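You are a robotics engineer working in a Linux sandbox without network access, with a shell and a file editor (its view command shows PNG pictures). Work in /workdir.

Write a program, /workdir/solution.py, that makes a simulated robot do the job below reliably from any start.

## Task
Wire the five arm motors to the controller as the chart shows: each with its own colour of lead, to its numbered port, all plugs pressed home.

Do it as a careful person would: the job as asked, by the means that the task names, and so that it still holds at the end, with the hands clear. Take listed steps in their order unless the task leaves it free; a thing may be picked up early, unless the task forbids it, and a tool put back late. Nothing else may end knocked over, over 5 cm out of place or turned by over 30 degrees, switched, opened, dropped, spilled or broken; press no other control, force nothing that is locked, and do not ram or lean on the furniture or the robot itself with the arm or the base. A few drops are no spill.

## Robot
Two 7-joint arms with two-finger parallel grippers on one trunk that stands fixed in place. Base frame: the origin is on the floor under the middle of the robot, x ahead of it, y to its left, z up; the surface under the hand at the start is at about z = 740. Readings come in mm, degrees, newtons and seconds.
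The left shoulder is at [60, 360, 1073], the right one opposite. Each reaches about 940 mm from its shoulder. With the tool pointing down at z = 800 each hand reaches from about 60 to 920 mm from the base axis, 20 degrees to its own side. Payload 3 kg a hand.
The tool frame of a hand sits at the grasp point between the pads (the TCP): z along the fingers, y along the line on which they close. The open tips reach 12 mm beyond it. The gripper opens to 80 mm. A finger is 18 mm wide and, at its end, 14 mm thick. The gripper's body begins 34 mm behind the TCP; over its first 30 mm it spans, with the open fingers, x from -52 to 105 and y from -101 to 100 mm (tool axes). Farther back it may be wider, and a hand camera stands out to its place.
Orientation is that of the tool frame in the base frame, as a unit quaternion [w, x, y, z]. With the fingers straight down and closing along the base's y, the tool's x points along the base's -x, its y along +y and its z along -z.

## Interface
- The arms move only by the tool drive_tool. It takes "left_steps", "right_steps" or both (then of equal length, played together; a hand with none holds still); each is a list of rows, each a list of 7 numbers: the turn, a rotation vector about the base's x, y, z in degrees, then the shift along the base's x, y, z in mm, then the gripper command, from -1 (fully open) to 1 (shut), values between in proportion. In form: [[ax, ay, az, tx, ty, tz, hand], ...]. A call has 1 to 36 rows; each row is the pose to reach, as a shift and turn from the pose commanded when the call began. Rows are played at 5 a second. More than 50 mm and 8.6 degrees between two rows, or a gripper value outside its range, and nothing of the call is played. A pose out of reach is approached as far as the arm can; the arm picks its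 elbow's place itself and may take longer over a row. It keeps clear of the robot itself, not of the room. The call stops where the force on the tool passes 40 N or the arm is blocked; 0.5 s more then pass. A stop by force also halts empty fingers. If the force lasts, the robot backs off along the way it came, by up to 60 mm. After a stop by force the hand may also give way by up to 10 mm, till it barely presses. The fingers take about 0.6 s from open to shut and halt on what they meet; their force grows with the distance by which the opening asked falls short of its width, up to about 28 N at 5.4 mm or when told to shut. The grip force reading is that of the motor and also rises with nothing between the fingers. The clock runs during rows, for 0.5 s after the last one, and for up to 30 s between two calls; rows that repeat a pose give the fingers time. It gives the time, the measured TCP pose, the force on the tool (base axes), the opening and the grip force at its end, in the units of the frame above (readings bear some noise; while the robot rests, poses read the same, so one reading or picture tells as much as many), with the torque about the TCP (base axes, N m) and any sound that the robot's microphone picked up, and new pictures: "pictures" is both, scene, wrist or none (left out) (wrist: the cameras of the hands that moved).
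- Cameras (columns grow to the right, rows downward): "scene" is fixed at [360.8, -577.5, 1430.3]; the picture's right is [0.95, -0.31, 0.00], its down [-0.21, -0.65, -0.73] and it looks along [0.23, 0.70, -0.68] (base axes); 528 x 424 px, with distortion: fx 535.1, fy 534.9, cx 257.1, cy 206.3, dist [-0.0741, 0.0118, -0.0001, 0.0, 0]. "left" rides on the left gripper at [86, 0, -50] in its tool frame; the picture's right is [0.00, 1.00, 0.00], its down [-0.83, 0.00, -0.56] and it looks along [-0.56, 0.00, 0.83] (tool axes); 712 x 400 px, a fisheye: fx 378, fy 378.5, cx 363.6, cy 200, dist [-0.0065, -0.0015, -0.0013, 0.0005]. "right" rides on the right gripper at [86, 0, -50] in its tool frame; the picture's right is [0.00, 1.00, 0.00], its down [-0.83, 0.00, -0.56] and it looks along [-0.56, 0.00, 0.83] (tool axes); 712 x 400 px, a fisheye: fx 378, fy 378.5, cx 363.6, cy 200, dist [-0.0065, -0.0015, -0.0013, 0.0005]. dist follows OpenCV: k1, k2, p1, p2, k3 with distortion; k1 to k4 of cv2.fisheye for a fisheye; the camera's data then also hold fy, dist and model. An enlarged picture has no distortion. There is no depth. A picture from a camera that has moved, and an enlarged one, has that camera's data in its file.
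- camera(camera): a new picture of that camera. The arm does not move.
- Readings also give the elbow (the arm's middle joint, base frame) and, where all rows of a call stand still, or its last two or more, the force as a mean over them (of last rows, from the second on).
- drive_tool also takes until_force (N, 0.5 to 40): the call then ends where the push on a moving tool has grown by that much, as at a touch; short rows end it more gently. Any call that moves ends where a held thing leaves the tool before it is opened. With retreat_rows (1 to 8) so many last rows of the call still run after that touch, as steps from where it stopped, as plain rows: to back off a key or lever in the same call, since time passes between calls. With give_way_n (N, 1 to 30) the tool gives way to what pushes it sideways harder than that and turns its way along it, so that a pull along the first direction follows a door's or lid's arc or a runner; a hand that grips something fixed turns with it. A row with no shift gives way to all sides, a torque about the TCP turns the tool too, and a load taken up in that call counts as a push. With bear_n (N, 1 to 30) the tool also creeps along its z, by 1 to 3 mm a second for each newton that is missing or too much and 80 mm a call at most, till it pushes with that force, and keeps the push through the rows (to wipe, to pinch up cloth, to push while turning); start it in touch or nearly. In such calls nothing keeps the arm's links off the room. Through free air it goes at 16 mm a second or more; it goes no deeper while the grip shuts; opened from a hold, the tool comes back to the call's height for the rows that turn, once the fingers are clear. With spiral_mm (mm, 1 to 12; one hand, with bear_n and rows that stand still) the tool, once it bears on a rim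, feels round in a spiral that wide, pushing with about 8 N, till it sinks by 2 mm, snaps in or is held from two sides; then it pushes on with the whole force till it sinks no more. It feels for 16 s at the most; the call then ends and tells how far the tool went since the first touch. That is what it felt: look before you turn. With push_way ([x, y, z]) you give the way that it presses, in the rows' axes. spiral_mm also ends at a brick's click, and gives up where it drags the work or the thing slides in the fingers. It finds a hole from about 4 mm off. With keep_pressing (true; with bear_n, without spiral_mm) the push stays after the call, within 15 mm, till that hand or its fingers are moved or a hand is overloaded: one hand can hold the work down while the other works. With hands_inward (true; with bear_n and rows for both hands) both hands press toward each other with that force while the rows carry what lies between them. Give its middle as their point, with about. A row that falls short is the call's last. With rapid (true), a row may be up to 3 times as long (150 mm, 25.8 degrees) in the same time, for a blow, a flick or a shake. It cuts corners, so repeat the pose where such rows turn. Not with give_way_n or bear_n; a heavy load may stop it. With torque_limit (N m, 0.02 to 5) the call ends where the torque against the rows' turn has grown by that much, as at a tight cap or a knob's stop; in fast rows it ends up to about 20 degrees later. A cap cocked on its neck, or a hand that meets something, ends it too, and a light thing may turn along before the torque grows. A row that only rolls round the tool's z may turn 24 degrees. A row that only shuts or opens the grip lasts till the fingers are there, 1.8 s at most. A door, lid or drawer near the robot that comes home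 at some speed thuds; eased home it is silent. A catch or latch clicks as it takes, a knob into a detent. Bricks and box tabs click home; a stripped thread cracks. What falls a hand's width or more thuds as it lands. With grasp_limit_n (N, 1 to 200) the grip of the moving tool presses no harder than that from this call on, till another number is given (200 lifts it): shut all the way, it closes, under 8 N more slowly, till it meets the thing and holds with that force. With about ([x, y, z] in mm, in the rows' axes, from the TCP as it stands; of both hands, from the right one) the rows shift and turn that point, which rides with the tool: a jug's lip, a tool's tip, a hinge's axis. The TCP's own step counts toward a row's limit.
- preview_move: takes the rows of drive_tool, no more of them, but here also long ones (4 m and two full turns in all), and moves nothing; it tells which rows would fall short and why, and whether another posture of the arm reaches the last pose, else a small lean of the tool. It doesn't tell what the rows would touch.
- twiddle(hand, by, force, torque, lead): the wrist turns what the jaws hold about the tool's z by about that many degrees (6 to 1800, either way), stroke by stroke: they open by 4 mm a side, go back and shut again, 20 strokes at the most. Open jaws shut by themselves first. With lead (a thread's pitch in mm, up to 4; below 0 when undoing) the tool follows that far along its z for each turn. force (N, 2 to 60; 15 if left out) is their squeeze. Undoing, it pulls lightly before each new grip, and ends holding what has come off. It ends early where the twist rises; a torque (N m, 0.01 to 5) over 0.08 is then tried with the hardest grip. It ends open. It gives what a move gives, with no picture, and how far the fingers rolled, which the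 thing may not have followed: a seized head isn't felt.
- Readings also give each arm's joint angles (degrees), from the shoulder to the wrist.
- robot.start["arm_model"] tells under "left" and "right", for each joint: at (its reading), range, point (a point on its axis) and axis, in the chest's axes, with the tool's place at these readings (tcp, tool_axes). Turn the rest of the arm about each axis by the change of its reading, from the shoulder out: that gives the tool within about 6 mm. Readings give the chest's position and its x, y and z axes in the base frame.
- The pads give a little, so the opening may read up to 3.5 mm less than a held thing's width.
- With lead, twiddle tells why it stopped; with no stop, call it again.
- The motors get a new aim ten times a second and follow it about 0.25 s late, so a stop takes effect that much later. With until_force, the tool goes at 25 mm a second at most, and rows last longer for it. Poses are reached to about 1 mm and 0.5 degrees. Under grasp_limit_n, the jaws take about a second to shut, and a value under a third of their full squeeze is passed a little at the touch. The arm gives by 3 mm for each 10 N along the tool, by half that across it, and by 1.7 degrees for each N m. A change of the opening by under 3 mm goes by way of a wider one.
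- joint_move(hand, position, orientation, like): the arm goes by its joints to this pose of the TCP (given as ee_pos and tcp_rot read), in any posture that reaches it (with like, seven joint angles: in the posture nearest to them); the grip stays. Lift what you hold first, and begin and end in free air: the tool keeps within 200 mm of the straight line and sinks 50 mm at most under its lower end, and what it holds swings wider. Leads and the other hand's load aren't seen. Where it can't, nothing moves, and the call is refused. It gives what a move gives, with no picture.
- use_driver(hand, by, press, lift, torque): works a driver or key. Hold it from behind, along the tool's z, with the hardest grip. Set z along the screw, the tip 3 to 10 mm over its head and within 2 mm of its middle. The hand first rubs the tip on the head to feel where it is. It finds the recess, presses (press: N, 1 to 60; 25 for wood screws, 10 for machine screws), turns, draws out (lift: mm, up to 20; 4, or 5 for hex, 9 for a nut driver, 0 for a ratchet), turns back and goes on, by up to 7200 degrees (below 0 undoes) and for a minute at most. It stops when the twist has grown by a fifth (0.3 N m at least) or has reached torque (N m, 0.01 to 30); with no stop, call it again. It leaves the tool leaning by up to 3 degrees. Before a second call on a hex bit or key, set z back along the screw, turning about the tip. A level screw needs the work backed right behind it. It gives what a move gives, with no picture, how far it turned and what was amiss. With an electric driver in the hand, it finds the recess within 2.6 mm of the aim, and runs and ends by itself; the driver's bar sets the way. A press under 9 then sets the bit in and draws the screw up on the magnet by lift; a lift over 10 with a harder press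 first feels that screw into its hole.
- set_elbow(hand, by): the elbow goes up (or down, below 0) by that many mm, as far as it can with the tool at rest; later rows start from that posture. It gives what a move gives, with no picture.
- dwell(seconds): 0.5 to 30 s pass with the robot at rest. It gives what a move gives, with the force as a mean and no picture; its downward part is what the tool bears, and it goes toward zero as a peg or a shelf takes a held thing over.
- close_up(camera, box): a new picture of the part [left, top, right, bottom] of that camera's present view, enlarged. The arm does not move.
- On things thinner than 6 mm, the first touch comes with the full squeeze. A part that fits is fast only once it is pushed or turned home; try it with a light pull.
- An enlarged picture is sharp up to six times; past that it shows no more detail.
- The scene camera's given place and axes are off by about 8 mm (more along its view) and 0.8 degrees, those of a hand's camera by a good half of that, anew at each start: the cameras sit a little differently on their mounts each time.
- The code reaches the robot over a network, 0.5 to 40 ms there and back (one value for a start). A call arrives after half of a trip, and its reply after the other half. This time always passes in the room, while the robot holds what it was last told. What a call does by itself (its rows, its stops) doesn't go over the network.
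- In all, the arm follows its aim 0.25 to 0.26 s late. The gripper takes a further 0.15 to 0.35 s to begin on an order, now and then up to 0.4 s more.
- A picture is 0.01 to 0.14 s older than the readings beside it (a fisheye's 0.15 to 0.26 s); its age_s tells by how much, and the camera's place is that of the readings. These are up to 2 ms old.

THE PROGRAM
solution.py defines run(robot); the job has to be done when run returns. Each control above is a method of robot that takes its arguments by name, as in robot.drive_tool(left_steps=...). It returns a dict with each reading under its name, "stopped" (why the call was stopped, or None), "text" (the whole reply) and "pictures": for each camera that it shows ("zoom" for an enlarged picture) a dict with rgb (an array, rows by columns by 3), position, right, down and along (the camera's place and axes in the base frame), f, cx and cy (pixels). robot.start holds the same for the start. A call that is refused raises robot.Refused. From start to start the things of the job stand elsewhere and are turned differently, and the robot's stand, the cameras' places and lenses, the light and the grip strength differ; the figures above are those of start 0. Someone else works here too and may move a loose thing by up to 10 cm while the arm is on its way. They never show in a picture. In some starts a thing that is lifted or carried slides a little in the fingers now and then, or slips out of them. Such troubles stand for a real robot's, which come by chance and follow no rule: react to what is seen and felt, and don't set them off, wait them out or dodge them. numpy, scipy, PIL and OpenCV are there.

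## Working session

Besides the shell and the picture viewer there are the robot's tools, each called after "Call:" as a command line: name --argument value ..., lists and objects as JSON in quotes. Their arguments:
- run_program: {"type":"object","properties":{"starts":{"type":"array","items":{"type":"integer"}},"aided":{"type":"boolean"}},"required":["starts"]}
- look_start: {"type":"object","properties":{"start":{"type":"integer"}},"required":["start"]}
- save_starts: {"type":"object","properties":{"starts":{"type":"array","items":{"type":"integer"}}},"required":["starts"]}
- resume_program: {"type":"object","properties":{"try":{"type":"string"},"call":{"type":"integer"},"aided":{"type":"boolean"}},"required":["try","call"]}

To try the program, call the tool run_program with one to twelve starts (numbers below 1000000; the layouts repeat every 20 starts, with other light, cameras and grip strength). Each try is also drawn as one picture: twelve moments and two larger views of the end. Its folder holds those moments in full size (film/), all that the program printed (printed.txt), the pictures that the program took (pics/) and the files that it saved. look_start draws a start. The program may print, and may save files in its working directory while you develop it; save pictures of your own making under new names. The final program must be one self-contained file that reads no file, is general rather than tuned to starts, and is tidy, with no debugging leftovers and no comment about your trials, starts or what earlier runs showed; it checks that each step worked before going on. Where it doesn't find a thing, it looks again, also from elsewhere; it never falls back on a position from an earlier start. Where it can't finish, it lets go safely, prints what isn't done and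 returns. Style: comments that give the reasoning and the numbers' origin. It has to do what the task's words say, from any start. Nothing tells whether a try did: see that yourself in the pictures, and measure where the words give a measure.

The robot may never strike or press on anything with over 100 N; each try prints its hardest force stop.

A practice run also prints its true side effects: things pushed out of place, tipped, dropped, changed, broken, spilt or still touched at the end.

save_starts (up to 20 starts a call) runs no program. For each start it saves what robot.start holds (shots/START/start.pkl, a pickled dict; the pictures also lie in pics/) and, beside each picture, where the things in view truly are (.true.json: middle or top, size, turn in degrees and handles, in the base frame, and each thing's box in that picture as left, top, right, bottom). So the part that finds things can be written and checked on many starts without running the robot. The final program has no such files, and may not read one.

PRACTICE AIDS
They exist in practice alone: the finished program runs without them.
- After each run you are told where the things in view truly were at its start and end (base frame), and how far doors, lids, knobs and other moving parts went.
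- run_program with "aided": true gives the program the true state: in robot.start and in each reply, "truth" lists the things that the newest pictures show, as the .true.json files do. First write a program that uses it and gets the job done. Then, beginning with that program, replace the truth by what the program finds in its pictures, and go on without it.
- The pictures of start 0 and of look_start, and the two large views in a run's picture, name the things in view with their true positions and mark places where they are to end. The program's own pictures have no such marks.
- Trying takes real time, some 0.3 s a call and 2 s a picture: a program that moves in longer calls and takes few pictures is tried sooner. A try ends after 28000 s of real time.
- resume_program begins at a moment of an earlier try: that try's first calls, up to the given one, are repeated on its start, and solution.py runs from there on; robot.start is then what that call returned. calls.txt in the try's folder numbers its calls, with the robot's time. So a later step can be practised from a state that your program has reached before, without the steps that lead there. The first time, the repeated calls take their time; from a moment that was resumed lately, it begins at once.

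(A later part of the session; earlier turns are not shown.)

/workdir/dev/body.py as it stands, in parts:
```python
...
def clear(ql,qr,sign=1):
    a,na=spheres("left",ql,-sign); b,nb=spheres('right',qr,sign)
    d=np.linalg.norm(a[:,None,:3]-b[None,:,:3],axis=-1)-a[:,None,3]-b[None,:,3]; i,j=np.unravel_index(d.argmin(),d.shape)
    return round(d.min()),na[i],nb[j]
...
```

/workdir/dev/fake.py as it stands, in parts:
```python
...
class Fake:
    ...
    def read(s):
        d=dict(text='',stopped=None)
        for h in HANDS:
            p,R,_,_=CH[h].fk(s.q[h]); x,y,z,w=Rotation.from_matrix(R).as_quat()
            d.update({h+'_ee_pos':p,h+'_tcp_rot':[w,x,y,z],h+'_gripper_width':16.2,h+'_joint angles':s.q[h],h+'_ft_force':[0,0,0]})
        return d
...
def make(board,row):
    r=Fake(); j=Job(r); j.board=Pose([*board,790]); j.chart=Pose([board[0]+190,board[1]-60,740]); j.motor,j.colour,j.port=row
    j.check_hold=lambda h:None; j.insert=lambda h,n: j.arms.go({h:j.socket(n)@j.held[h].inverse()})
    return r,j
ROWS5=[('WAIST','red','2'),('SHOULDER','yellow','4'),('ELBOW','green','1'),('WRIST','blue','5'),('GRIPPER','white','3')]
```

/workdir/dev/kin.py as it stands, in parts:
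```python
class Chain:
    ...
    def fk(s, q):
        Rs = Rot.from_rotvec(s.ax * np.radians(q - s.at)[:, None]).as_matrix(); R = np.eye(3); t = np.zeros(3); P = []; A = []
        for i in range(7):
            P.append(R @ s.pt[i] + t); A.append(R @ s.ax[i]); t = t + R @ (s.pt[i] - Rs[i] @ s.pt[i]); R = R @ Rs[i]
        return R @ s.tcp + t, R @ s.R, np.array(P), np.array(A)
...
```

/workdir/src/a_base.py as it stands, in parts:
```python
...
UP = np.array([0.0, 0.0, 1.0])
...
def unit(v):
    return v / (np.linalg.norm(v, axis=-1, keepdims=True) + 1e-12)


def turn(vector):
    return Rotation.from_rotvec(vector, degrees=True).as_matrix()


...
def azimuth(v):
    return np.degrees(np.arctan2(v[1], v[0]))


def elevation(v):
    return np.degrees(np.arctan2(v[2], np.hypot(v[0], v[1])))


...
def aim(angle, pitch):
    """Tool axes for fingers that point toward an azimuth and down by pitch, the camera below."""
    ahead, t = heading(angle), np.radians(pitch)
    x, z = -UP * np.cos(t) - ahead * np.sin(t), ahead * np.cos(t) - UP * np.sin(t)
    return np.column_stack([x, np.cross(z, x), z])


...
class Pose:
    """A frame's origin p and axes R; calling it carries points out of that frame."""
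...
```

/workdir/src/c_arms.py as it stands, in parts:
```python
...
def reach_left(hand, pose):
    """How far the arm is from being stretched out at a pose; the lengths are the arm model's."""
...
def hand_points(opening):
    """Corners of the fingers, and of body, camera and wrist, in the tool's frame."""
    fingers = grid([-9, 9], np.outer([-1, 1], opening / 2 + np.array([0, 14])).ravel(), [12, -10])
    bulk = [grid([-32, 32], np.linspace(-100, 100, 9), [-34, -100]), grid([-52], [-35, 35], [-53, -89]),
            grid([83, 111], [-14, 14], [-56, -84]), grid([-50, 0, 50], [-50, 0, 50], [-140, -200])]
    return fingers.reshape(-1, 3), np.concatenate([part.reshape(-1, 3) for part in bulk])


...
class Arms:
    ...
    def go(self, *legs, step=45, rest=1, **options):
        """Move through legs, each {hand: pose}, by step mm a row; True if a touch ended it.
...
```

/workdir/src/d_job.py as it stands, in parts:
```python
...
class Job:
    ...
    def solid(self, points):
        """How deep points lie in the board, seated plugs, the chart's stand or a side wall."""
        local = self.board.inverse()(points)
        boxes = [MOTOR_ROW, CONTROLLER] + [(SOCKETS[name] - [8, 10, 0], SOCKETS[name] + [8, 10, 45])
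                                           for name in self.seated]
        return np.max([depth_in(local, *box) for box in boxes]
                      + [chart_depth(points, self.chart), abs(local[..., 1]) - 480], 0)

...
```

```bash
cd /workdir && awk '/STEP #5[0-9] /{f=1} f' runs/022_start26/log.txt | cut -c1-230 | head -175
```

```text
STEP #52 t85.9 yellow {'left': 'slant', 'right': 'rear'} [] 22:05:52
  held #53 0.62 moved [-0.9  0.3 -0.2] [ 0.3 -6.6 -0.1] c [ 444.7  -90.3 1197.3] yaw 6 tilt 18 | true [444.0, -89.0, 1197.0] yaw 6 tilt 17
  held #54 0.58 moved [-2.3  0.2  2.7] [-0.1  3.  -0.2] c [ 464.6  -44.6 1387. ] yaw -54 tilt 17 | true [462.0, -46.0, 1388.0] yaw -54 tilt 19
 #55 t91.3 n22  l [532.0, -55.8, 871.2] F[0.5, 0.2, -0.1] w16.4 q[  34   26    6  120  131   25 -151] r [684.9, -121.7, 838.3] F[-0.1, 0.2, 0.2] w16.2 q[ 28  37  -8 102   5  38  18]
  held #56 0.75 moved [ 0.5  0.2 -0.3] [-0.1 -0.4 -0.1] c [ 687.8 -121.5  820.5] yaw 90 tilt 0 | true [686.0, -122.0, 822.0] yaw -90 tilt 3
 #57 t93.1 n5  r [687.1, -121.6, 825.7] F[0.2, -0.4, 0.4] w16.2 q[ 28  39  -8 101   5  38  19]
 #58 t96.2 n13 {'until_force': 17} r [688.2, -121.6, 814.7] F[-4.3, -1.2, 9.2] w16.2 q[ 28  40  -7 100   6  37  18]
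   NOTE #58 ['heard: snap']
 #59 t96.9 n1  r [688.2, -121.6, 814.7] F[0.3, 0.6, 2.5] w16.2 q[ 27  40  -7 100   6  37  18]
 #60 t97.9 n1  r [688.1, -121.5, 813.6] F[-0.5, 0.2, 0.6] w30.3 q[ 27  40  -7 100   6  37  18]
STEP #60 t97.9 yellow {'left': 'slant', 'right': None} ['4'] 22:06:32
 #61 t104.7 n29  l [582.3, 2.3, 839.1] F[-0.1, 0.7, -0.7] w16.7 q[ 87  49 -43 123  46  -6  16] r [601.2, -360.3, 1078.1] F[0.7, -0.2, 0.2] w30.3 q[ 10  -1 -10 119   0  63 -90]
  held #62 0.75 moved [-0.8  0.1  0.2] [-0.3 -0.7  0.2] c [581.1   2.7 828.6] yaw -90 tilt 1 | true [579.0, 2.0, 828.0] yaw -90 tilt 1
 #63 t106.7 n6  l [583.8, 1.7, 818.2] F[0.4, 0.3, -0.7] w16.7 q[ 84  50 -39 121  46  -8  15]
 #64 t107.4 n1  l [582.7, 1.4, 817.7] F[-0.8, -0.5, -0.4] w16.7 q[ 84  50 -40 121  46  -6  15]
 #65 t108.1 n1  l [582.4, 2.5, 818.9] F[0.3, -0.3, 1.0] w16.5 q[ 84  50 -40 121  46  -7  15]
 #66 t108.9 n1  l [582.9, 2.6, 817.9] F[-0.5, -0.5, -0.3] w16.5 q[ 83  50 -39 122  46  -8  15]
 #67 t109.6 n1  l [582.9, 2.4, 819.1] F[-0.1, 0.1, -0.8] w16.5 q[ 83  50 -39 122  46  -8  15]
 #68 t110.3 n1  l [582.1, 2.2, 818.4] F[0.2, -0.1, -0.1] w16.5 q[ 84  50 -39 121  46  -7  15]
 #69 t112.5 n13 {'until_force': 17} l [583.7, 2.0, 816.1] F[4.4, 0.7, -0.4] w16.5 q[ 84  50 -39 121  46  -7  16]
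   NOTE #69 ["stopped in row 8 (left hand): the force on the tool changed by as much as was asked; the commanded pose now lies on the row's line, as far along as the tool got"]
 #70 t116.1 n2 {'bear_n': 18, 'spiral_mm': 5, 'push_way': [0, 0, -1]} l [583.7, 2.2, 808.7] F[0.6, -0.5, 1.1] w16.5 q[ 82  51 -38 121  46  -8  16]
   NOTE #70 ['the left tool went since the first touch: [0.0, 0.0, -5.9]', 'heard: snap', 'stopped in row 2 (left hand): it sank and bears again, or is held from two sides; the commanded pose is now the measured one']
 #71 t116.8 n1  l [583.7, 2.2, 808.7] F[-0.5, 0.1, -0.2] w16.5 q[ 82  51 -38 121  46  -8  16]
 #72 t117.8 n1  l [583.7, 2.3, 808.7] F[-0.5, -0.4, 0.1] w30.9 q[ 82  51 -38 121  46  -8  16]
 #73 t120.1 n9  l [544.9, 1.3, 984.6] F[0.1, -0.9, 0.2] w30.9 q[107  31 -72 121  32  40  18]
STEP #73 t120.1 green {'left': None, 'right': None} ['4', 'SHOULDER'] 22:07:30
 #74 t124.2 n18  l [602.3, 241.5, 1080.1] F[-0.7, -0.1, 0.8] w49.4 q[ 85   4 -74 116   4  63 -80] r [601.2, -359.8, 1078.7] F[0.2, -0.4, 0.0] w50.4 q[ 10  -1 -10 119  -1  62 -89]
 #75 t127.1 n0 {'hand': 'left', 'position': [602.3, 241.5, 1080.1], 'orientation': [-0.001, 0.707, 0.707, 0.0], 'like': [11.200000000000003, 0, 0, 115.9, 3.8, 63.3, -80.4]}
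  lying #76 0.7s [(0.93, 541, 159, -98), (0.97, 585, 162, -98)] | true [(542.0, 158.0, 746.0, -8.0), (586.0, 161.0, 746.0, -8.0)]
  lying #77 0.3s [] | true [(542.0, 158.0, 746.0, -8.0), (586.0, 161.0, 746.0, -8.0)]
 #78 t132.9 n10  l [588.5, 173.9, 846.1] F[1.7, -0.3, -0.2] w31.3 q[  25   23   -7  125   24   32 -100] r [600.9, -359.4, 1079.8] F[-0.1, -0.1, -0.4] w50.4 q[ 10  -2 -10 119   0  62 -90]
  lying #79 0.6s [(1.25, 586, 162, -98), (1.27, 542, 158, -98)] | true [(542.0, 158.0, 746.0, -8.0), (586.0, 161.0, 746.0, -8.0)]
 #80 t135.7 n7  l [586.7, 169.8, 771.9] F[-0.1, 0.6, 1.1] w31.3 q[  25   33   -5  123   29   26 -104]
 #81 t137.6 n7 {'until_force': 7} l [587.4, 166.9, 756.9] F[0.0, 1.2, -0.6] w31.3 q[  24   35   -3  122   30   24 -105]
 #82 t138.9 n1  l [586.7, 167.1, 756.3] F[0.5, 0.3, 0.4] w16.2 q[  24   35   -3  122   30   24 -105]
STEP #82 t138.9 green {'left': 'any', 'right': None} ['4', 'SHOULDER'] 22:07:57
 #83 t145.8 n32  l [450.6, -44.0, 1235.8] F[-0.7, 0.3, -0.5] w16.2 q[ 38  -8   3 108  17  68 -53] r [452.1, -102.8, 1036.8] F[0.8, -0.4, -0.1] w54.2 q[  24  -10  -10  149   86   64 -136]
  hang #84 0.80 guess [451.3  -0.  998. ] c [444.9   2.4 980. ] yaw 21 tilt 6 | true [444.0, 0.0, 980.0] yaw 23 tilt 8
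 #85 t151.8 n15  l [440.4, -45.4, 1254.9] F[-0.2, 0.6, -0.3] w16.2 q[ 39  -6   2 101  19  78 -74] r [451.4, -68.1, 991.6] F[0.8, -0.7, 0.3] w54.2 q[  25    5  -11  147  102   82 -147]
  hang #86 0.79 guess [452.1   0.3 998. ] c [ 447.2   11.  1002. ] yaw 1 tilt 7 | true [447.0, 8.0, 1000.0] yaw 2 tilt 7
 #87 t155.0 n6  r [446.8, -42.8, 992.7] F[0.1, 0.8, -0.8] w54.2 q[  26    7   -9  146  105   84 -147]
  hang #88 0.82 guess [ 447.2   11.  1002. ] c [ 448.6    9.6 1001.3] yaw 1 tilt 7 | true [448.0, 8.0, 1000.0] yaw 1 tilt 7
 #89 t158.7 n8  r [447.9, 6.3, 992.9] F[0.8, -0.2, 0.4] w54.2 q[  30    9   -5  142  110   78 -146]
 #90 t160.0 n1  r [448.3, 6.6, 992.9] F[0.3, 0.2, 0.5] w16.4 q[  30    9   -5  142  110   79 -146]
STEP #90 t160.0 green {'left': 'any', 'right': 'side'} ['4', 'SHOULDER'] 22:08:44
 #91 t162.6 n10  l [451.4, 111.3, 1180.2] F[0.6, -0.9, -0.8] w16.2 q[ 30 -23  -4 130  18  65 -70] r [451.9, 0.3, 1041.1] F[0.4, 0.3, -0.2] w16.4 q[  34   -7    0  140   81   43 -118]
 #92 t163.5 n1  l [451.1, 111.0, 1180.1] F[0.0, -0.1, -0.4] w40.1 q[ 30 -23  -4 130  18  65 -70]
  held #93 0.81 moved [ 1.7  0.  -1.6] [ 0.1  0.8 -0.2] c [ 451.8    5.2 1045.8] yaw -0 tilt 36 | true [452.0, 5.0, 1046.0] yaw 0 tilt 35
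 #94 t166.1 n9  l [452.6, 21.8, 1070.3] F[-0.3, 0.2, -0.6] w40.1 q[ 40 -12  -5 139  45  41 -87]
 #95 t167.8 n6 {'until_force': 7} l [450.9, 13.3, 1058.7] F[-0.4, -0.4, -0.4] w40.1 q[ 41 -10  -4 139  47  39 -88]
 #96 t168.5 n1  l [451.6, 13.6, 1058.8] F[0.4, -0.5, 0.6] w40.1 q[ 41 -11  -4 139  47  38 -88]
 #97 t169.6 n1  l [451.6, 13.5, 1058.5] F[0.5, -0.2, -0.9] w16.4 q[ 41 -10  -4 139  47  38 -88]
 #98 t170.8 n1  r [451.8, 0.3, 1041.0] F[-0.8, 0.7, -0.3] w44.1 q[  34   -7    0  140   81   43 -118]
 #99 t172.5 n6  l [452.0, 61.6, 1123.2] F[0.4, 0.0, 0.0] w16.4 q[ 37 -20  -7 138  39  49 -83] r [450.9, -49.9, 1073.9] F[-0.3, 0.1, -0.6] w44.1 q[  31  -15   -3  144   74   48 -114]
STEP #99 t172.5 green {'left': 'rear', 'right': None} ['4', 'SHOULDER'] 22:09:12
 #100 t176.6 n18  l [440.9, 45.9, 1397.5] F[0.1, 0.4, 0.5] w16.4 q[ 35 -12  -2  88  16  93 -55] r [415.3, -10.1, 1237.5] F[0.2, 0.7, 0.1] w54.6 q[ 36 -32   3 143  87  36 -99]
  hang #101 0.70 guess [ 440.   90. 1198.] c [ 419.7   85.6 1197.3] yaw 57 tilt 18 | true [419.0, 84.0, 1197.0] yaw 54 tilt 19
 #102 t183.5 n22  l [406.9, 56.5, 1397.9] F[-0.4, -0.6, -0.6] w16.4 q[  37    2   -5   66   18  124 -123] r [424.8, 26.0, 1236.9] F[-0.2, 0.4, -1.2] w54.6 q[ 35 -26   7 137  79  33 -83]
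  hang #103 0.72 guess [ 440.2   87.5 1197.6] c [ 437.1   87.4 1196.1] yaw -18 tilt 15 | true [437.0, 88.0, 1196.0] yaw -21 tilt 19
 #104 t185.8 n2  r [426.2, 41.9, 1231.8] F[-0.4, 0.1, 0.1] w54.6 q[ 34 -23  10 135  74  31 -78]
  hang #105 0.70 guess [ 437.1   87.4 1196.1] c [ 438.4   88.3 1196.2] yaw -20 tilt 18 | true [438.0, 87.0, 1196.0] yaw -20 tilt 19
 #106 t189.3 n8  r [439.1, 84.1, 1207.8] F[0.7, 0.0, 0.0] w54.6 q[ 37 -15  12 130  88  23 -89]
 #107 t190.6 n1  r [438.9, 84.6, 1207.5] F[-0.1, 0.7, 0.2] w16.6 q[ 37 -15  12 130  88  23 -89]
STEP #107 t190.6 green {'left': 'rear', 'right': 'slant'} ['4', 'SHOULDER'] 22:09:54
  held #108 0.73 moved [ 1.1 -0.2 -1.2] [ 0.1 -4.4  0. ] c [ 438.3   86.  1195.5] yaw -20 tilt 22 | true [438.0, 86.0, 1196.0] yaw -21 tilt 19
  held #109 0.59 moved [-1.8 -0.3  1.6] [ 1.   3.6 -0.2] c [ 399.9   54.6 1382.8] yaw -75 tilt 16 | true [402.0, 55.0, 1383.0] yaw -74 tilt 19
 #110 t198.6 n35  l [687.7, 62.5, 835.2] F[0.2, -0.9, 0.5] w16.3 q[30 41 -5 95  2 41 25] r [533.5, -0.1, 870.0] F[-0.4, 0.4, 0.2] w16.6 q[  31   22    4  127  126   30 -150]
  held #111 0.44 moved [-4.2  0.4  0.7] [ -0.2 -12.7  -0. ] c [692.8  62.9 818. ] yaw 90 tilt 13 | true [691.0, 63.0, 819.0] yaw -90 tilt 14
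 #112 t200.4 n5  l [687.7, 64.9, 825.7] F[-0.7, 0.6, 0.9] w16.3 q[30 42 -5 95  1 40 26]
 #113 t201.1 n1  l [687.8, 64.9, 824.5] F[-0.5, -0.9, -0.2] w16.3 q[30 42 -5 95  2 40 25]
 #114 t203.6 n13 {'until_force': 17} l [688.3, 64.1, 821.8] F[0.3, 0.0, 2.1] w16.3 q[30 43 -5 95  2 39 25]
   NOTE #114 ["stopped in row 10 (left hand): the force on the tool changed by as much as was asked; the commanded pose now lies on the row's line, as far along as the tool got"]
 #115 t220.2 n2 {'bear_n': 18, 'spiral_mm': 5, 'push_way': [0, 0, -1]} l [687.4, 63.4, 814.0] F[0.3, -0.6, 2.2] w16.4 q[30 44 -4 94  1 40 25]
   NOTE #115 ['the left tool went since the first touch: [-0.8, -0.9, -7.4]', 'heard: snap', 'stopped in row 2 (left hand): it sank and bears again, or is held from two sides; the commanded pose is now the measured one']
 #116 t220.9 n1  l [687.3, 63.4, 814.0] F[0.0, 0.9, 0.2] w16.4 q[30 44 -4 94  1 40 25]
 #117 t222.3 n1  l [687.3, 63.4, 814.0] F[-0.1, -0.6, 0.1] w30.7 q[30 44 -4 94  1 40 25]
STEP #117 t222.3 green {'left': None, 'right': 'slant'} ['1', '4', 'SHOULDER'] 22:11:26
 #118 t228.7 n29  l [601.6, 240.9, 1079.8] F[-0.7, 0.2, -0.4] w30.7 q[ 13   1  -1 116   0  63 -78] r [584.4, -59.8, 839.4] F[0.2, 0.0, -0.6] w16.6 q[ 75  42 -34 130  41 -18  12]
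  held #119 0.82 moved [-0.3  0.6  0.5] [ 0.2 -1.2  0.1] c [581.4 -59.4 827.6] yaw 90 tilt 1 | true [581.0, -60.0, 828.0] yaw -90 tilt 4
 #120 t230.5 n5  r [584.8, -59.4, 819.6] F[1.4, -0.4, -0.5] w16.6 q[ 72  44 -30 129  39 -19  13]
 #121 t233.6 n13 {'until_force': 17} r [585.4, -59.5, 809.7] F[0.7, -0.9, 13.4] w16.6 q[ 70  45 -29 128  39 -21  14]
   NOTE #121 ['heard: snap']
 #122 t234.3 n1  r [585.4, -59.5, 809.7] F[3.3, 0.6, 3.0] w16.6 q[ 70  45 -29 128  39 -20  14]
 #123 t235.8 n1  r [584.7, -60.2, 808.6] F[0.7, -1.1, -0.5] w29.6 q[ 70  44 -29 128  38 -20  14]
 #124 t238.3 n10  r [545.3, -61.5, 982.6] F[-0.1, 0.2, 0.5] w29.6 q[112  28 -80 129  32  37  12]
STEP #124 t238.3 white {'left': None, 'right': None} ['1', '4', 'SHOULDER', 'ELBOW'] 22:12:02
 #125 t242.4 n18  l [602.0, 240.3, 1080.9] F[-0.3, -0.6, 0.2] w50.6 q[ 13   1  -1 116   0  63 -78] r [600.7, -358.5, 1078.8] F[0.7, -0.4, 0.3] w49.5 q[ 115    4 -116  119    4   62  -93]
 #126 t246.5 n0 {'hand': 'right', 'position': [600.7, -358.5, 1078.8], 'orientation': [-0.002, 0.707, -0.707, -0.001], 'like': [-0.9000000000000057, 0, 0, 119.2, 3.9, 62.3, -92.7]}
  lying #127 2.5s [(1.01, 710, 206, -86), (0.95, 754, 207, -86)] | true [(710.0, 206.0, 746.0, 2.0), (754.0, 207.0, 746.0, 2.0)]
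  lying #128 2.7s [] | true [(710.0, 206.0, 746.0, 2.0), (754.0, 207.0, 746.0, 2.0)]
 #129 t256.5 n11  l [708.5, 218.2, 845.6] F[-0.1, -0.4, -0.9] w32.6 q[  9  36   2 103  13  39 -85] r [601.3, -358.8, 1079.6] F[0.3, 0.1, -1.0] w49.5 q[ 10  -1  -9 119   0  62 -89]
  lying #130 1.2s [(1.15, 710, 206, -88), (1.18, 710, 206, -88), (1.1, 754, 207, -88)] | true [(710.0, 206.0, 746.0, 2.0), (754.0, 207.0, 746.0, 2.0)]
 #131 t259.8 n7  l [710.3, 213.7, 772.6] F[-0.6, 0.3, -0.6] w32.6 q[  9  45   3 100  14  34 -89]
 #132 t261.7 n7 {'until_force': 7} l [710.2, 210.6, 756.3] F[0.1, -0.2, -0.7] w32.6 q[  9  47   3  99  14  33 -89]
 #133 t262.9 n1  l [710.1, 210.6, 756.1] F[0.0, -0.2, 0.1] w16.2 q[  9  47   3  99  14  33 -89]
STEP #133 t262.9 white {'left': 'any', 'right': None} ['1', '4', 'SHOULDER', 'ELBOW'] 22:12:37
 #134 t270.0 n33  l [451.6, -44.9, 1237.5] F[-0.8, 0.7, -0.3] w16.2 q[ 20  -9  19 108  20  68 -56] r [451.7, -103.5, 1037.4] F[0.3, 1.2, 0.8] w53.6 q[  25  -11  -10  149   86   64 -135]
  hang #135 0.72 guess [451.3  -0.  998. ] c [449.5  18.8 982.5] yaw -25 tilt 2 | true [451.0, 16.0, 982.0] yaw -20 tilt 3
 #136 t275.7 n15  l [480.0, -57.7, 1252.6] F[-0.4, 0.4, 0.3] w16.2 q[ 19  -6  22 104  12  63 -27] r [451.7, -67.7, 989.2] F[-0.3, 0.0, -0.6] w53.6 q[  25    7  -11  147  103   85 -156]
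  hang #137 0.77 guess [451.1   0.  998. ] c [464.6   3.8 998.3] yaw 2 tilt 6 | true [464.0, 4.0, 998.0] yaw 3 tilt 6
 #138 t278.5 n2  r [467.9, -48.4, 987.8] F[0.0, -0.1, -0.2] w53.6 q[  25   11  -10  142  103   86 -159]
  hang #139 0.75 guess [464.6   3.8 998.3] c [465.    3.1 997.7] yaw 3 tilt 6 | true [465.0, 2.0, 998.0] yaw 2 tilt 6
 #140 t282.6 n8  r [464.7, 0.4, 990.0] F[-0.3, 0.4, -0.1] w53.6 q[  28   13   -7  139  108   83 -158]
 #141 t283.4 n1  r [465.8, 0.4, 988.8] F[1.7, 0.4, 0.4] w53.6 q[  28   13   -7  138  107   84 -158]
 #142 t284.5 n1  r [465.3, 0.3, 989.2] F[-1.1, -0.5, -0.4] w16.1 q[  28   13   -7  138  107   84 -158]
STEP #142 t284.5 white {'left': 'any', 'right': 'side'} ['1', '4', 'SHOULDER', 'ELBOW'] 22:13:28
 #143 t287.2 n11  l [450.1, 109.7, 1179.6] F[-0.8, -0.4, -0.1] w16.2 q[ 19 -23   7 130  22  67 -73] r [451.8, -0.2, 1039.8] F[-0.4, 0.1, -0.6] w16.1 q[  35   -7    0  140   82   43 -119]
 #144 t288.4 n1  l [450.1, 109.7, 1179.7] F[-0.1, -0.5, 0.4] w40.1 q[ 19 -23   7 130  22  67 -73]
 #145 t290.7 n9  l [602.9, 240.7, 1079.8] F[0.2, -0.5, -0.4] w40.1 q[ 10   1   2 116   0  63 -78]
STEP #145 t290.7 white {'left': None, 'right': 'any'} ['1', '4', 'SHOULDER', 'ELBOW'] 22:13:47
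 #146 t295.4 n21  l [451.4, 103.0, 1037.6] F[-0.2, 0.4, -0.4] w54.2 q[  19  -11   -5  149   86   65 -135] r [451.5, -44.6, 1217.8] F[-0.5, 0.1, 0.0] w16.1 q[ 24 -18   8 120  20  68 -64]
  hang #147 0.66 guess [451.3   0.  998. ] c [ 495.3   37.3 1002.1] yaw -36 tilt 23 | true [486.0, 0.0, 999.0] yaw -39 tilt 18
 #148 t301.4 n16  l [451.1, 64.6, 1012.4] F[0.6, 0.5, -0.4] w54.2 q[  22   -5   -2  147   92   62 -150] r [456.2, -95.7, 1212.9] F[-0.3, 0.2, 0.3] w16.1 q[ 26 -15   0 115  20  82 -99]
  hang #149 0.67 guess [449.7  -2.7 997.3] c [439.3 -28.5 992.1] yaw -7 tilt 12 | true [439.0, -28.0, 992.0] yaw -5 tilt 16
 #150 t304.7 n6  l [445.4, 25.6, 993.3] F[-0.3, 0.4, 0.2] w54.2 q[  22    5   -1  143   99   74 -155]
  hang #151 0.80 guess [439.3 -28.5 992.1] c [439.  -29.7 991.6] yaw -5 tilt 14 | true [439.0, -30.0, 991.0] yaw -5 tilt 15
 #152 t308.6 n8  l [440.2, -25.9, 983.2] F[1.3, 0.7, 0.3] w54.2 q[  27    7    3  140  105   65 -154]
 #153 t309.9 n1  l [440.5, -26.1, 983.5] F[-0.8, 0.0, 0.2] w16.7 q[  27    7    3  140  105   65 -154]
STEP #153 t309.9 white {'left': 'side', 'right': 'any'} ['1', '4', 'SHOULDER', 'ELBOW'] 22:14:38
 #154 t312.3 n9  l [450.0, 0.1, 1039.8] F[-0.3, -0.4, 0.8] w16.7 q[  28   -7    6  140   82   43 -119] r [451.3, -110.0, 1179.7] F[-0.5, -0.2, -0.1] w16.1 q[ 22 -23   4 130  21  66 -72]
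 #155 t313.2 n1  r [451.4, -110.0, 1179.7] F[0.2, -0.3, 0.1] w40.2 q[ 22 -23   4 130  21  66 -72]
  held #156 0.85 moved [-1.   0.3  0.1] [-0.2  1.   0.2] c [ 450.3   -7.2 1046.3] yaw 0 tilt 36 | true [450.0, -7.0, 1046.0] yaw 0 tilt 36
 #157 t315.8 n9  r [449.8, -25.1, 1071.5] F[0.5, -0.1, 0.5] w40.2 q[ 31 -13   4 140  49  41 -89]
 #158 t317.7 n7 {'until_force': 7} r [450.3, -17.4, 1058.9] F[0.4, 0.0, -0.5] w40.2 q[ 32 -11   4 139  50  40 -90]
 #159 t318.8 n1  r [450.3, -17.5, 1058.9] F[-0.8, -0.5, -0.1] w16.2 q[ 32 -11   4 139  50  40 -90]
 #160 t320.0 n1  l [450.4, 0.2, 1039.4] F[0.7, 0.0, 0.3] w44.6 q[  28   -7    6  140   82   43 -119]
 #161 t321.7 n6  l [451.4, 49.5, 1074.0] F[-0.4, -0.9, -0.4] w44.6 q[  25  -15    2  144   74   49 -114] r [450.1, -64.7, 1123.7] F[1.1, 0.0, -0.1] w16.2 q[ 28 -20   1 139  43  50 -86]
STEP #161 t321.7 white {'left': None, 'right': 'rear'} ['1', '4', 'SHOULDER', 'ELBOW'] 22:15:09
 #162 t325.8 n18  l [415.0, 10.4, 1236.6] F[0.4, 0.2, 0.7] w54.0 q[  29  -32    8  143   89   39 -100] r [440.5, -46.3, 1399.7] F[-1.1, -0.9, 0.0] w16.2 q[ 25 -12   6  87  18  94 -56]
  hang #163 0.81 guess [ 440.  -90. 1198.] c [ 456.1  -82.1 1203.5] yaw 46 tilt 31 | true [455.0, -80.0, 1203.0] yaw 46 tilt 33
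 #164 t330.6 n19  l [424.7, -50.4, 1258.7] F[0.3, -1.3, 0.4] w54.0 q[ 20 -19  19 120  37  55 -71] r [452.5, -55.0, 1393.2] F[0.0, 0.3, -0.1] w16.2 q[ 20 -18  12  95  10  83 -17]
   NOTE #164 ['stops so far: 1', 'stopped in row 9 (left hand): the arm was blocked (arm near the other arm); the commanded pose is now the measured one']
 #165 t331.9 n4  l [419.4, -15.3, 1247.5] F[-0.8, 1.2, 0.4] w54.0 q[ 26 -27  12 134  63  45 -84] r [447.3, -50.1, 1397.6] F[-0.5, -0.8, 0.1] w16.2 q[ 23 -15   8  91  15  88 -39]
   NOTE #165 ['stops so far: 1']
REGROUP #165 t331.9 white setbacks 1 afresh False {'left': None, 'right': 'rear'} ['1', '4', 'SHOULDER', 'ELBOW']
 #166 t333.1 n1  l [419.9, -15.7, 1247.6] F[0.1, 0.0, -0.2] w34.7 q[ 26 -27  12 134  63  45 -84]
   NOTE #166 ['stops so far: 1']
 #167 t337.0 n17  l [600.8, 240.5, 1079.6] F[-0.3, -0.1, 0.1] w34.7 q[  8   1   5 116   0  63 -77]
   NOTE #167 ['stops so far: 1']
STEP #167 t337.0 white {'left': None, 'right': 'rear'} ['1', '4', 'SHOULDER', 'ELBOW'] 22:15:43
 #168 t341.9 n22  l [414.2, 10.8, 1236.7] F[0.2, -0.5, 1.0] w54.4 q[ 28 -32   9 143  89  39 -99] r [420.5, -49.4, 1397.6] F[0.6, -0.2, -0.7] w16.2 q[ 27 -10   3  83  21 103 -79]
   NOTE #168 ['stops so far: 1']
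  hang #169 0.75 guess [ 440.  -90. 1198.] c [ 450.8  -82.  1199.3] yaw 68 tilt 29 | true [449.0, -79.0, 1199.0] yaw 67 tilt 31
 #170 t346.7 n21  l [429.1, -58.9, 1261.7] F[0.0, -0.9, -1.0] w54.4 q[ 17 -17  24 116  31  57 -62] r [453.4, -53.7, 1395.6] F[0.3, 0.5, -0.3] w16.2 q[ 20 -17  12  94  10  84 -22]
   NOTE #170 ['stops so far: 1']
REGROUP #170 t346.7 white setbacks 2 afresh False {'left': None, 'right': 'rear'} ['1', '4', 'SHOULDER', 'ELBOW']
 #171 t347.8 n1  l [428.9, -58.8, 1261.7] F[-0.5, -1.3, -0.3] w34.3 q[ 17 -17  24 116  32  57 -62]
   NOTE #171 ['stops so far: 1']
 #172 t352.0 n18  l [600.3, 247.7, 1078.2] F[-0.5, -0.6, -1.1] w34.3 q[  3   0   9 117   0  63 -78]
   NOTE #172 ['stops so far: 1']
STEP #172 t352.0 white {'left': None, 'right': 'any'} ['1', '4', 'SHOULDER', 'ELBOW'] 22:16:15
 #173 t356.9 n22  l [450.9, 106.7, 1037.1] F[-0.2, 0.8, -0.1] w54.1 q[  12  -11    2  149   86   66 -135] r [469.4, 40.4, 1198.9] F[-0.3, -0.1, -0.2] w16.2 q[ 25  -9  17 116  13  55 -29]
   NOTE #173 ['stops so far: 1']
  hang #174 0.54 guess [451.3   0.  998. ] c [ 449.8   40.  1089.4] yaw -86 tilt 12 | true [470.0, 4.0, 1000.0] yaw 19 tilt 32
 #175 t364.2 n24  l [451.0, 69.6, 983.6] F[-0.6, 0.2, 0.2] w54.1 q[  12   10    1  146  102   88 -169] r [449.2, 21.6, 1106.9] F[-1.1, 0.3, -0.4] w16.2 q[  27    3   11  109   18   77 -118]
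   NOTE #175 ['stops so far: 1']
  hang #176 0.48 guess [449.7   0.5 997.8] c [ 473.7   63.1 1002.1] yaw -90 tilt 12 | true [485.0, 16.0, 907.0] yaw -76 tilt 32
REGROUP #176 t364.2 white setbacks 3 afresh True {'left': None, 'right': 'any'} ['1', '4', 'SHOULDER', 'ELBOW']
 #177 t366.7 n1  l [451.0, 69.6, 983.6] F[-0.6, -0.2, -0.4] w34.5 q[  12   10    1  146  102   88 -169]
   NOTE #177 ['stops so far: 1']
 #178 t371.3 n20  l [602.0, 241.5, 1079.3] F[-0.1, -0.8, -0.2] w34.5 q[  6   1   6 116   0  63 -78]
   NOTE #178 ['stops so far: 1']
 #179 t376.4 n23  r [430.0, -129.2, 790.1] F[-0.2, 0.1, 0.5] w16.2 q[ 17  18  16 150  26   8 -84]
   NOTE #179 ['stops so far: 1']
 #180 t377.5 n1  r [430.1, -129.2, 790.0] F[-0.1, -0.7, -0.4] w44.0 q[ 17  18  16 150  26   8 -84]
   NOTE #180 ['stops so far: 1']
 #181 t379.8 n9  r [429.7, -130.1, 990.0] F[-0.1, -0.4, -1.0] w44.0 q[ 17 -15  13 149  18  42 -73]
   NOTE #181 ['stops so far: 1']
STEP #181 t379.8 white {'left': None, 'right': None} ['1', '4', 'SHOULDER', 'ELBOW'] 22:17:15
 #182 t382.2 n9  l [450.7, 141.4, 1060.0] F[-0.8, 0.5, 0.1] w50.2 q[ 14 -17  15 138   5  58 -65] r [451.6, -259.5, 1059.6] F[0.5, -0.2, 0.5] w50.4 q[  8 -24   6 145   3  59 -78]
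   NOTE #182 ['stops so far: 1']
  lying #183 4.8s [(0.81, 428, -122, 169)] | true [(423.0, -144.0, 756.0, 4.0), (429.0, -120.0, 749.0, 78.0)]
  lying #184 2.9s [(0.88, 429, -118, 168)] | true [(423.0, -144.0, 756.0, 4.0), (429.0, -120.0, 749.0, 78.0)]
 #185 t396.9 n20  l [601.9, 238.9, 1080.5] F[-0.7, 0.2, -1.2] w50.2 q[  6   1   6 116   0  63 -78] r [432.6, -119.1, 845.2] F[-0.4, -0.3, -1.0] w32.0 q[  25    9    7  148   -3   23 -134]
```

```bash
cd /workdir && awk '/ #185 /{f=1} f' runs/022_start26/log.txt | grep -v 'stops so far: 1.\]' | cut -c1-230 | head -24; cat dev/show.py; python3 dev/show.py 3 420 runs/022_start26/{147,163,169,174,176}_hang*.pkl; cat > /tmp/t.py <<'EOF'
exec(open('dev/body.py').read().split("if __name__")[0])
print(clear([20,-19,19,120,37,55,-71],[20,-18,12,95,10,83,-17]), clear([17,-17,24,116,31,57,-62],[20,-17,12,94,10,84,-22]))
for h,q in (('left',[20,-19,19,120,37,55,-71]),('right',[20,-18,12,95,10,83,-17])):
    p,R,P,A=CH[h].fk(np.array(q,float)); print(h,p.round(),azimuth(R[:,2]),elevation(R[:,2]),elevation(R[:,1]))
EOF
python3 /tmp/t.py
```

```text
 #185 t396.9 n20  l [601.9, 238.9, 1080.5] F[-0.7, 0.2, -1.2] w50.2 q[  6   1   6 116   0  63 -78] r [432.6, -119.1, 845.2] F[-0.4, -0.3, -1.0] w32.0 q[  25    9    7  148   -3   23 -134]
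  lying #186 2.3s [(0.82, 425, -122, 168)] | true [(423.0, -144.0, 756.0, 4.0), (429.0, -120.0, 749.0, 78.0)]
 #187 t401.2 n7  r [431.8, -120.8, 783.9] F[-1.9, -4.0, 37.2] w32.8 q[  28   19    4  146   -8   15 -129]
REGROUP #187 t401.2 white setbacks 4 afresh False {'left': None, 'right': None} ['1', '4', 'SHOULDER', 'ELBOW']
 #188 t404.1 n1  r [432.7, -120.8, 784.9] F[0.1, 0.0, 0.8] w34.0 q[  28   19    3  146   -9   15 -129]
 #189 t408.8 n21  r [598.8, -360.3, 1073.5] F[1.0, 0.0, -0.3] w34.0 q[  4  -2  -4 121   0  60 -90]
 #190 t409.9 n1  l [601.8, 238.8, 1080.4] F[0.6, 0.2, -0.4] w34.5 q[  6   1   6 116   0  63 -77]
 #191 t410.9 n2  l [601.4, 241.2, 1080.5] F[-0.7, 0.5, 0.1] w34.5 q[  6   1   6 116   0  63 -78]
STEP #191 t410.9 white {'left': None, 'right': None} ['1', '4', 'SHOULDER', 'ELBOW'] 22:18:05
 #192 t413.0 n8  l [640.7, 111.6, 1082.4] F[0.3, 0.7, -0.2] w50.4 q[ 13  14  11  98  -3  68 -65] r [639.8, -229.3, 1077.5] F[-0.5, -0.3, 0.2] w50.3 q[ 10   8   3 108   0  64 -77]
  lying #193 2.8s [(0.86, 412, -129, 137)] | true [(404.0, -154.0, 750.0, -40.0), (421.0, -125.0, 752.0, 48.0)]
  lying #194 4.4s [] | true [(404.0, -154.0, 750.0, -40.0), (421.0, -125.0, 752.0, 48.0)]
 #195 t425.7 n14  l [601.5, 239.7, 1080.6] F[-0.7, -0.5, 0.4] w50.4 q[  6   1   7 116   0  63 -77] r [421.0, -136.9, 844.8] F[0.8, -0.3, 0.6] w32.2 q[  20    7   11  149   18   28 -123]
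  lying #196 1.8s [] | true [(404.0, -154.0, 750.0, -40.0), (421.0, -125.0, 752.0, 48.0)]
REGROUP #196 t425.7 white setbacks 5 afresh False {'left': None, 'right': None} ['1', '4', 'SHOULDER', 'ELBOW']
 #197 t428.9 n1  r [420.9, -136.9, 844.9] F[0.2, 0.1, -0.4] w34.4 q[  20    7   11  149   18   28 -123]
 #198 t433.1 n18  r [601.5, -360.0, 1079.6] F[0.0, 0.3, 0.2] w34.4 q[  2  -2  -2 119   0  62 -90]
 #199 t434.2 n1  l [601.6, 239.6, 1080.6] F[0.9, 0.3, 0.1] w34.4 q[  6   1   7 116   0  63 -77]
 #200 t435.1 n2  l [602.4, 240.5, 1079.4] F[-0.1, 0.1, 0.4] w34.4 q[  6   1   6 116   0  63 -77]
STEP #200 t435.1 white {'left': None, 'right': None} ['1', '4', 'SHOULDER', 'ELBOW'] 22:18:44
Traceback (most recent call last):
  File "solution.py", line 1284, in run
    try: _run(_Robot(robot))
         ~~~~^^^^^^^^^^^^^^^
for f in ('src/a_base.py','src/b_plugs.py','dev/draw.py'): exec(open(f).read())
import sys
def load(f):
    d=pickle.load(open(f,'rb')); d['view']=View(d['picture'],d['seats'][d['hand']]); d['tool']=Pose(*d['tools'][d['hand']]); return d
if __name__=='__main__':
    ims=[]
    for f in sys.argv[3:]:
        d=load(f); v=d['view']; S=int(sys.argv[2]); im=cv2.resize(v.rgb,(S,S*v.rgb.shape[0]//v.rgb.shape[1]),interpolation=cv2.INTER_AREA).copy(); k=S/v.rgb.shape[1]
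        if d.get('fit'):
            p,R=d['fit']; pts,_,w=plug_outline((R.T@(v.position-p))[None])
            for (x,y),ww in zip((v.project(p+pts[0]@R.T)+.5)*k-.5,w[0]):
                if ww>0: cv2.circle(im,(int(x*8),int(y*8)),6,(0,255,255) if ww>.4 else (255,0,255),-1,cv2.LINE_AA,3)
        cv2.putText(im,f[5:8]+' '+f.split('/')[-1][:-4]+f" {d.get('score',0):.2f}",(3,14),0,.45,(255,255,0)); ims.append(im)
    H=max(i.shape[0] for i in ims); sheet([np.pad(i,((0,H-i.shape[0]),(0,0),(0,0))) for i in ims],int(sys.argv[1]))
(28, 'bulge', 'hand') (1, 'l7', 'hand')
left [ 429.  -45. 1259.] -81.92841426684569 -53.78501040515253 7.661204530967643
right [ 451.  -57. 1398.] 50.13358493731926 -69.44108693729139 0.19229196049220337
```

View /workdir/m.png

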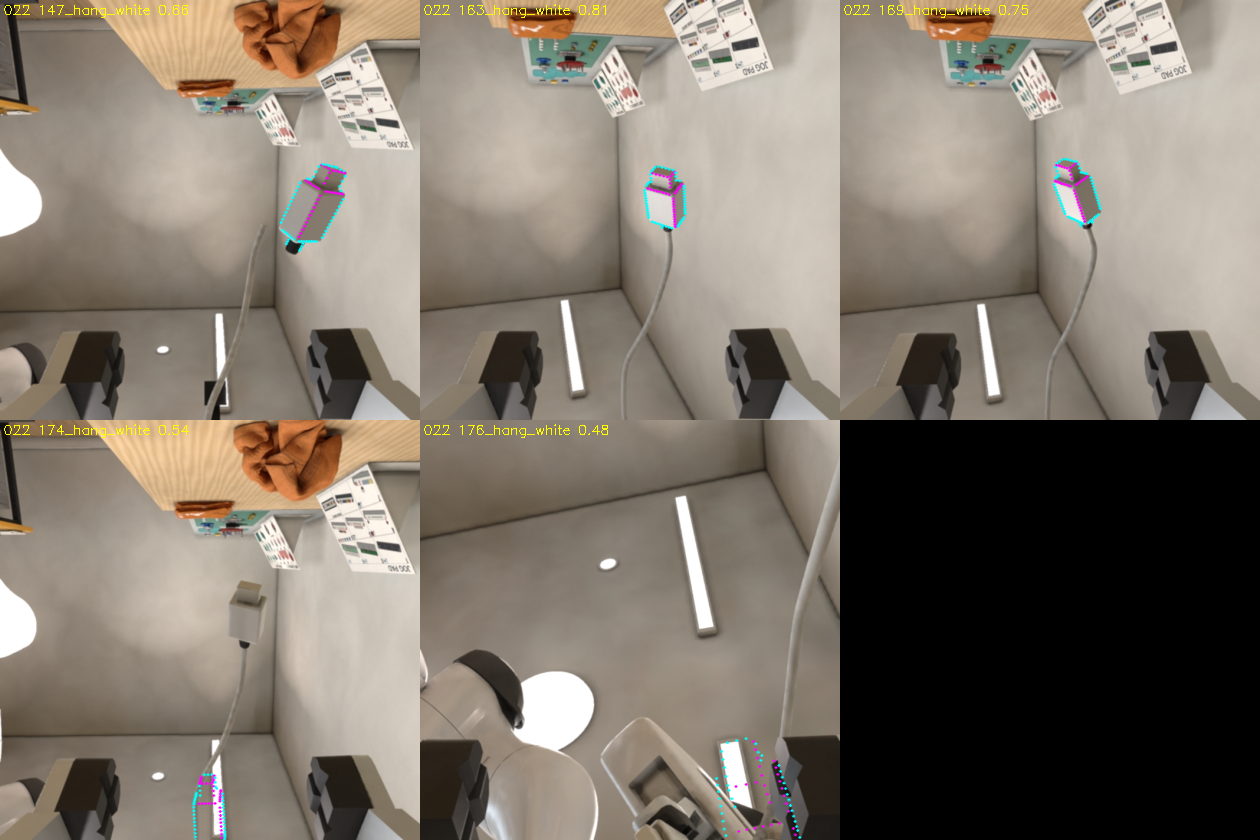

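View /workdir/runs/022_start26/film.png

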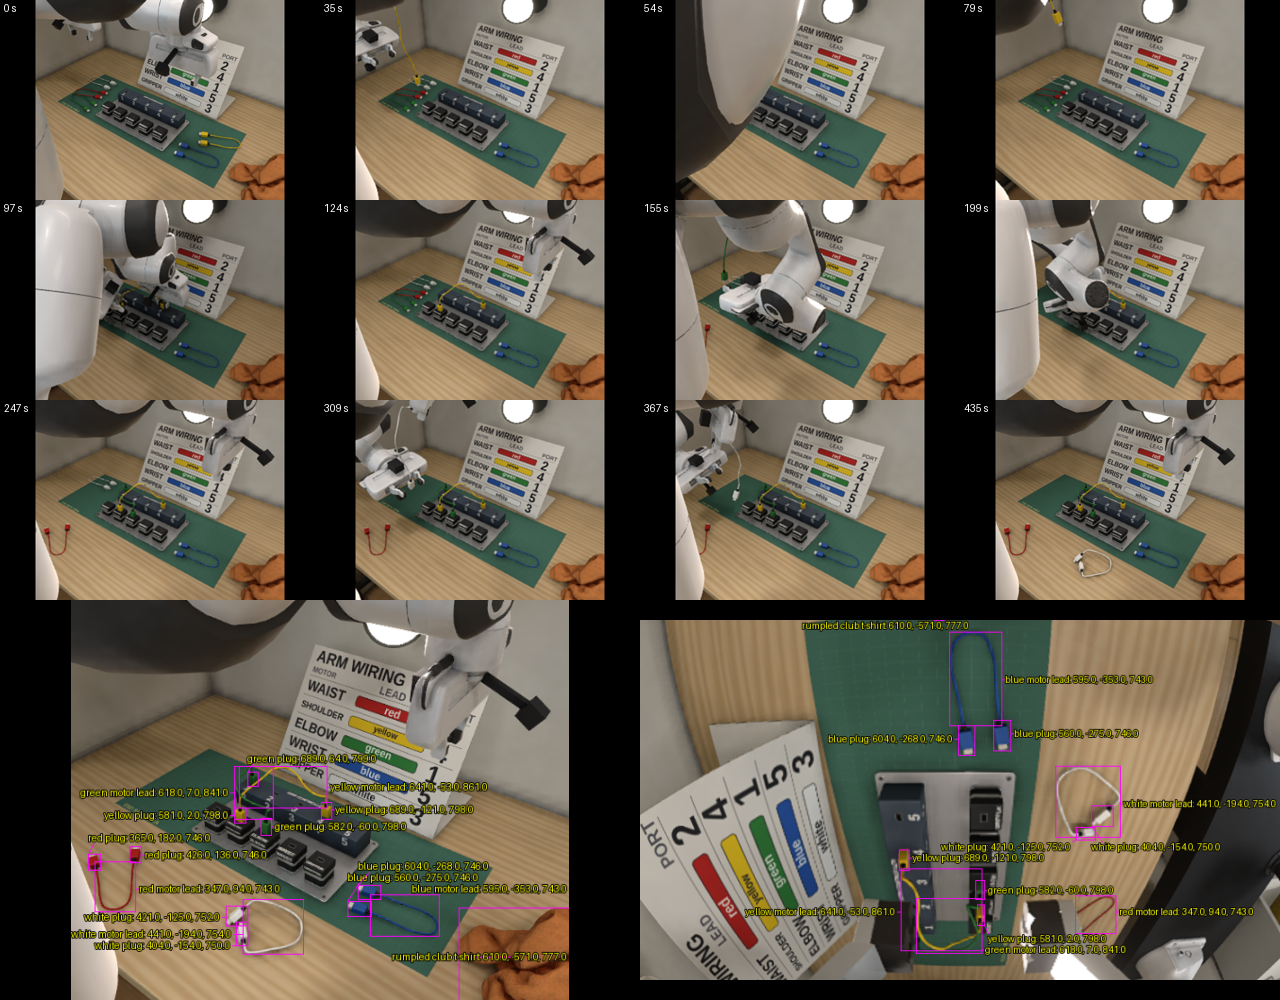

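```bash
cd /workdir && cat > /tmp/t.py <<'EOF'
exec(open('dev/fake.py').read())
p,R,P,A=CH['right'].fk(np.array([28,19,4,146,-8,15,-129.])); T=Pose([431.8,-120.8,783.9],R); print(p.round(),azimuth(R[:,2]),elevation(R[:,2]),azimuth(R[:,1]))
r,j=make((581.3,-59.5),ROWS5[4]); j.seated={'1','4','SHOULDER','ELBOW'}
f,b=hand_points(32); W=T(b); d=j.solid(W); k=d.argsort()[-3:]; print(b[k],W[k].round(),d[k].round()); print('lowest',W[W[:,2].argmin()].round(), 'cam',T([97,0,-70]).round(), T([86,0,-50]).round())
# holder's yaw range at the slant spot
for pitch in (70,80):
  print('pitch',pitch)
  for way in (range(90,260,20),range(90,-90,-20)):
    r,j=make((580,0),ROWS5[0]); arms=j.arms; spot=np.array([440,90,1190.]); out=[]
    for inw in way:
        R=aim(-inw,pitch); H=Pose(spot-35*unit(R[:,0]*[1,1,0])+205*UP,R); o=[]
        try:
            for wp,roll,back in ((38,0,65),(46,0,50),(46,0,0),(38,25,50),(38,-25,50),(38,0,65)):
                Tk=Pose(spot+18*UP,aim(76,wp)@turn(roll*UP)).back(back)
                arms.go({'left':H,'right':Tk}); o.append(r.log[-1][0])
            print(inw,'q',r.q['left'].round().astype(int),o[:5],'reach',round(reach_left('left',H)))
        except (RuntimeError,Trouble) as e: print(inw,str(e)[:30]); break
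EOF
python3 /tmp/t.py
```

```text
[ 435. -115.  789.] -44.81892411885888 -89.21839183244049 -101.47539551143467
[[111. -14. -56.]
 [ 83.  14. -56.]
 [ 83. -14. -56.]] [[ 543. -129.  841.]
 [ 510. -150.  841.]
 [ 515. -123.  841.]] [-51. -51. -51.]
lowest [420. -16. 817.] cam [ 526. -139.  855.] [ 516. -137.  835.]
pitch 70
90 q [ 40 -13  -7  89  15  93 -55] [93, 72, 57, 82, 85] reach 105
110 q [ 42 -11  -9  85  18 101 -74] [98, 81, 76, 104, 98] reach 92
130 q [ 43  -7 -11  80  19 109 -92] [95, 75, 75, 100, 90] reach 77
150 q [  43   -4  -13   74   19  118 -111] [82, 54, 55, 83, 83] reach 62
170 q [  44    0  -13   68   16  126 -131] [71, 40, 40, 70, 70] reach 47
190 q [  44    3  -12   63   11  132 -152] [69, 38, 38, 68, 68] reach -4
210 q [  45    5  -11   60    3  135 -175] [72, 49, 49, 63, 66] reach -60
230 q [  46    4   -9   61   -6  134 -197] [77, 58, 47, 66, 69] reach -116
250 q [ -34   11   86   64  -22  133 -209] [70, 45, 44, 70, 70] reach -172
90 q [ 40 -13  -7  89  15  93 -55] [93, 72, 57, 82, 85] reach 105
70 q [ 37 -15  -3  92  11  86 -35] [76, 58, 48, 66, 69] reach 114
50 q [ 34 -16   0  94   5  83 -15] [73, 47, 48, 64, 67] reach 120
30 q [ 31 -17   4  95  -1  82   5] [69, 37, 38, 68, 68] reach 121
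10 q [ 28 -16   7  94  -6  84  25] [71, 41, 41, 71, 71] reach 117
-10 q [ 25 -15  11  91 -12  89  45] [84, 56, 48, 77, 82] reach 79
-30 q [ 23 -12  14  87 -15  96  64] [75, 55, 38, 63, 66] reach 16
-50 q [ 21  -9  17  83 -18 105  83] [64, 37, 37, 60, 63] reach -44
-70 q [ 20  -6  19  77 -19 114 102] [54, 26, 26, 56, 56] reach -104
pitch 80
90 q [ 40  -8  -4  81   8 101 -52] [86, 65, 52, 75, 78] reach 79
110 q [ 41  -8  -6  80   9 105 -72] [96, 70, 69, 97, 97] reach 76
130 q [ 42  -7  -7  78  10 109 -91] [93, 69, 69, 93, 91] reach 71
150 q [  43   -7   -8   77    9  114 -111] [79, 49, 50, 79, 79] reach 67
170 q [  44   -6   -9   75    7  118 -131] [70, 38, 38, 69, 69] reach 61
190 q [  45   -5   -9   74    4  120 -152] [72, 41, 40, 68, 71] reach 1
210 q [  46   -5  -10   73    0  122 -173] [70, 54, 48, 61, 64] reach -59
230 q [  47   -5  -10   73   -4  121 -195] [80, 60, 49, 69, 72] reach -119
250 q [ 101  -11  -55   74  -15  121 -209] [87, 59, 59, 87, 87] reach -179
90 q [ 40  -8  -4  81   8 101 -52] [86, 65, 52, 75, 78] reach 79
70 q [ 39  -9  -3  82   5  98 -33] [72, 55, 48, 63, 66] reach 82
50 q [ 37  -9  -2  83   2  96 -14] [74, 43, 43, 65, 68] reach 83
30 q [36 -9  0 83 -1 96  5] [69, 37, 37, 68, 68] reach 83
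10 q [34 -9  1 83 -4 97 25] [76, 45, 45, 75, 75] reach 82
-10 q [ 33  -9   2  82  -7 100  44] [91, 64, 63, 89, 91] reach 80
-30 q [ 32  -8   4  81  -9 103  63] [86, 67, 55, 75, 78] reach 28
-50 q [ 31  -8   5  79 -10 107  82] [82, 53, 54, 73, 76] reach -32
-70 q [ 29  -7   6  77 -10 112 102] [74, 44, 45, 75, 75] reach -92
```

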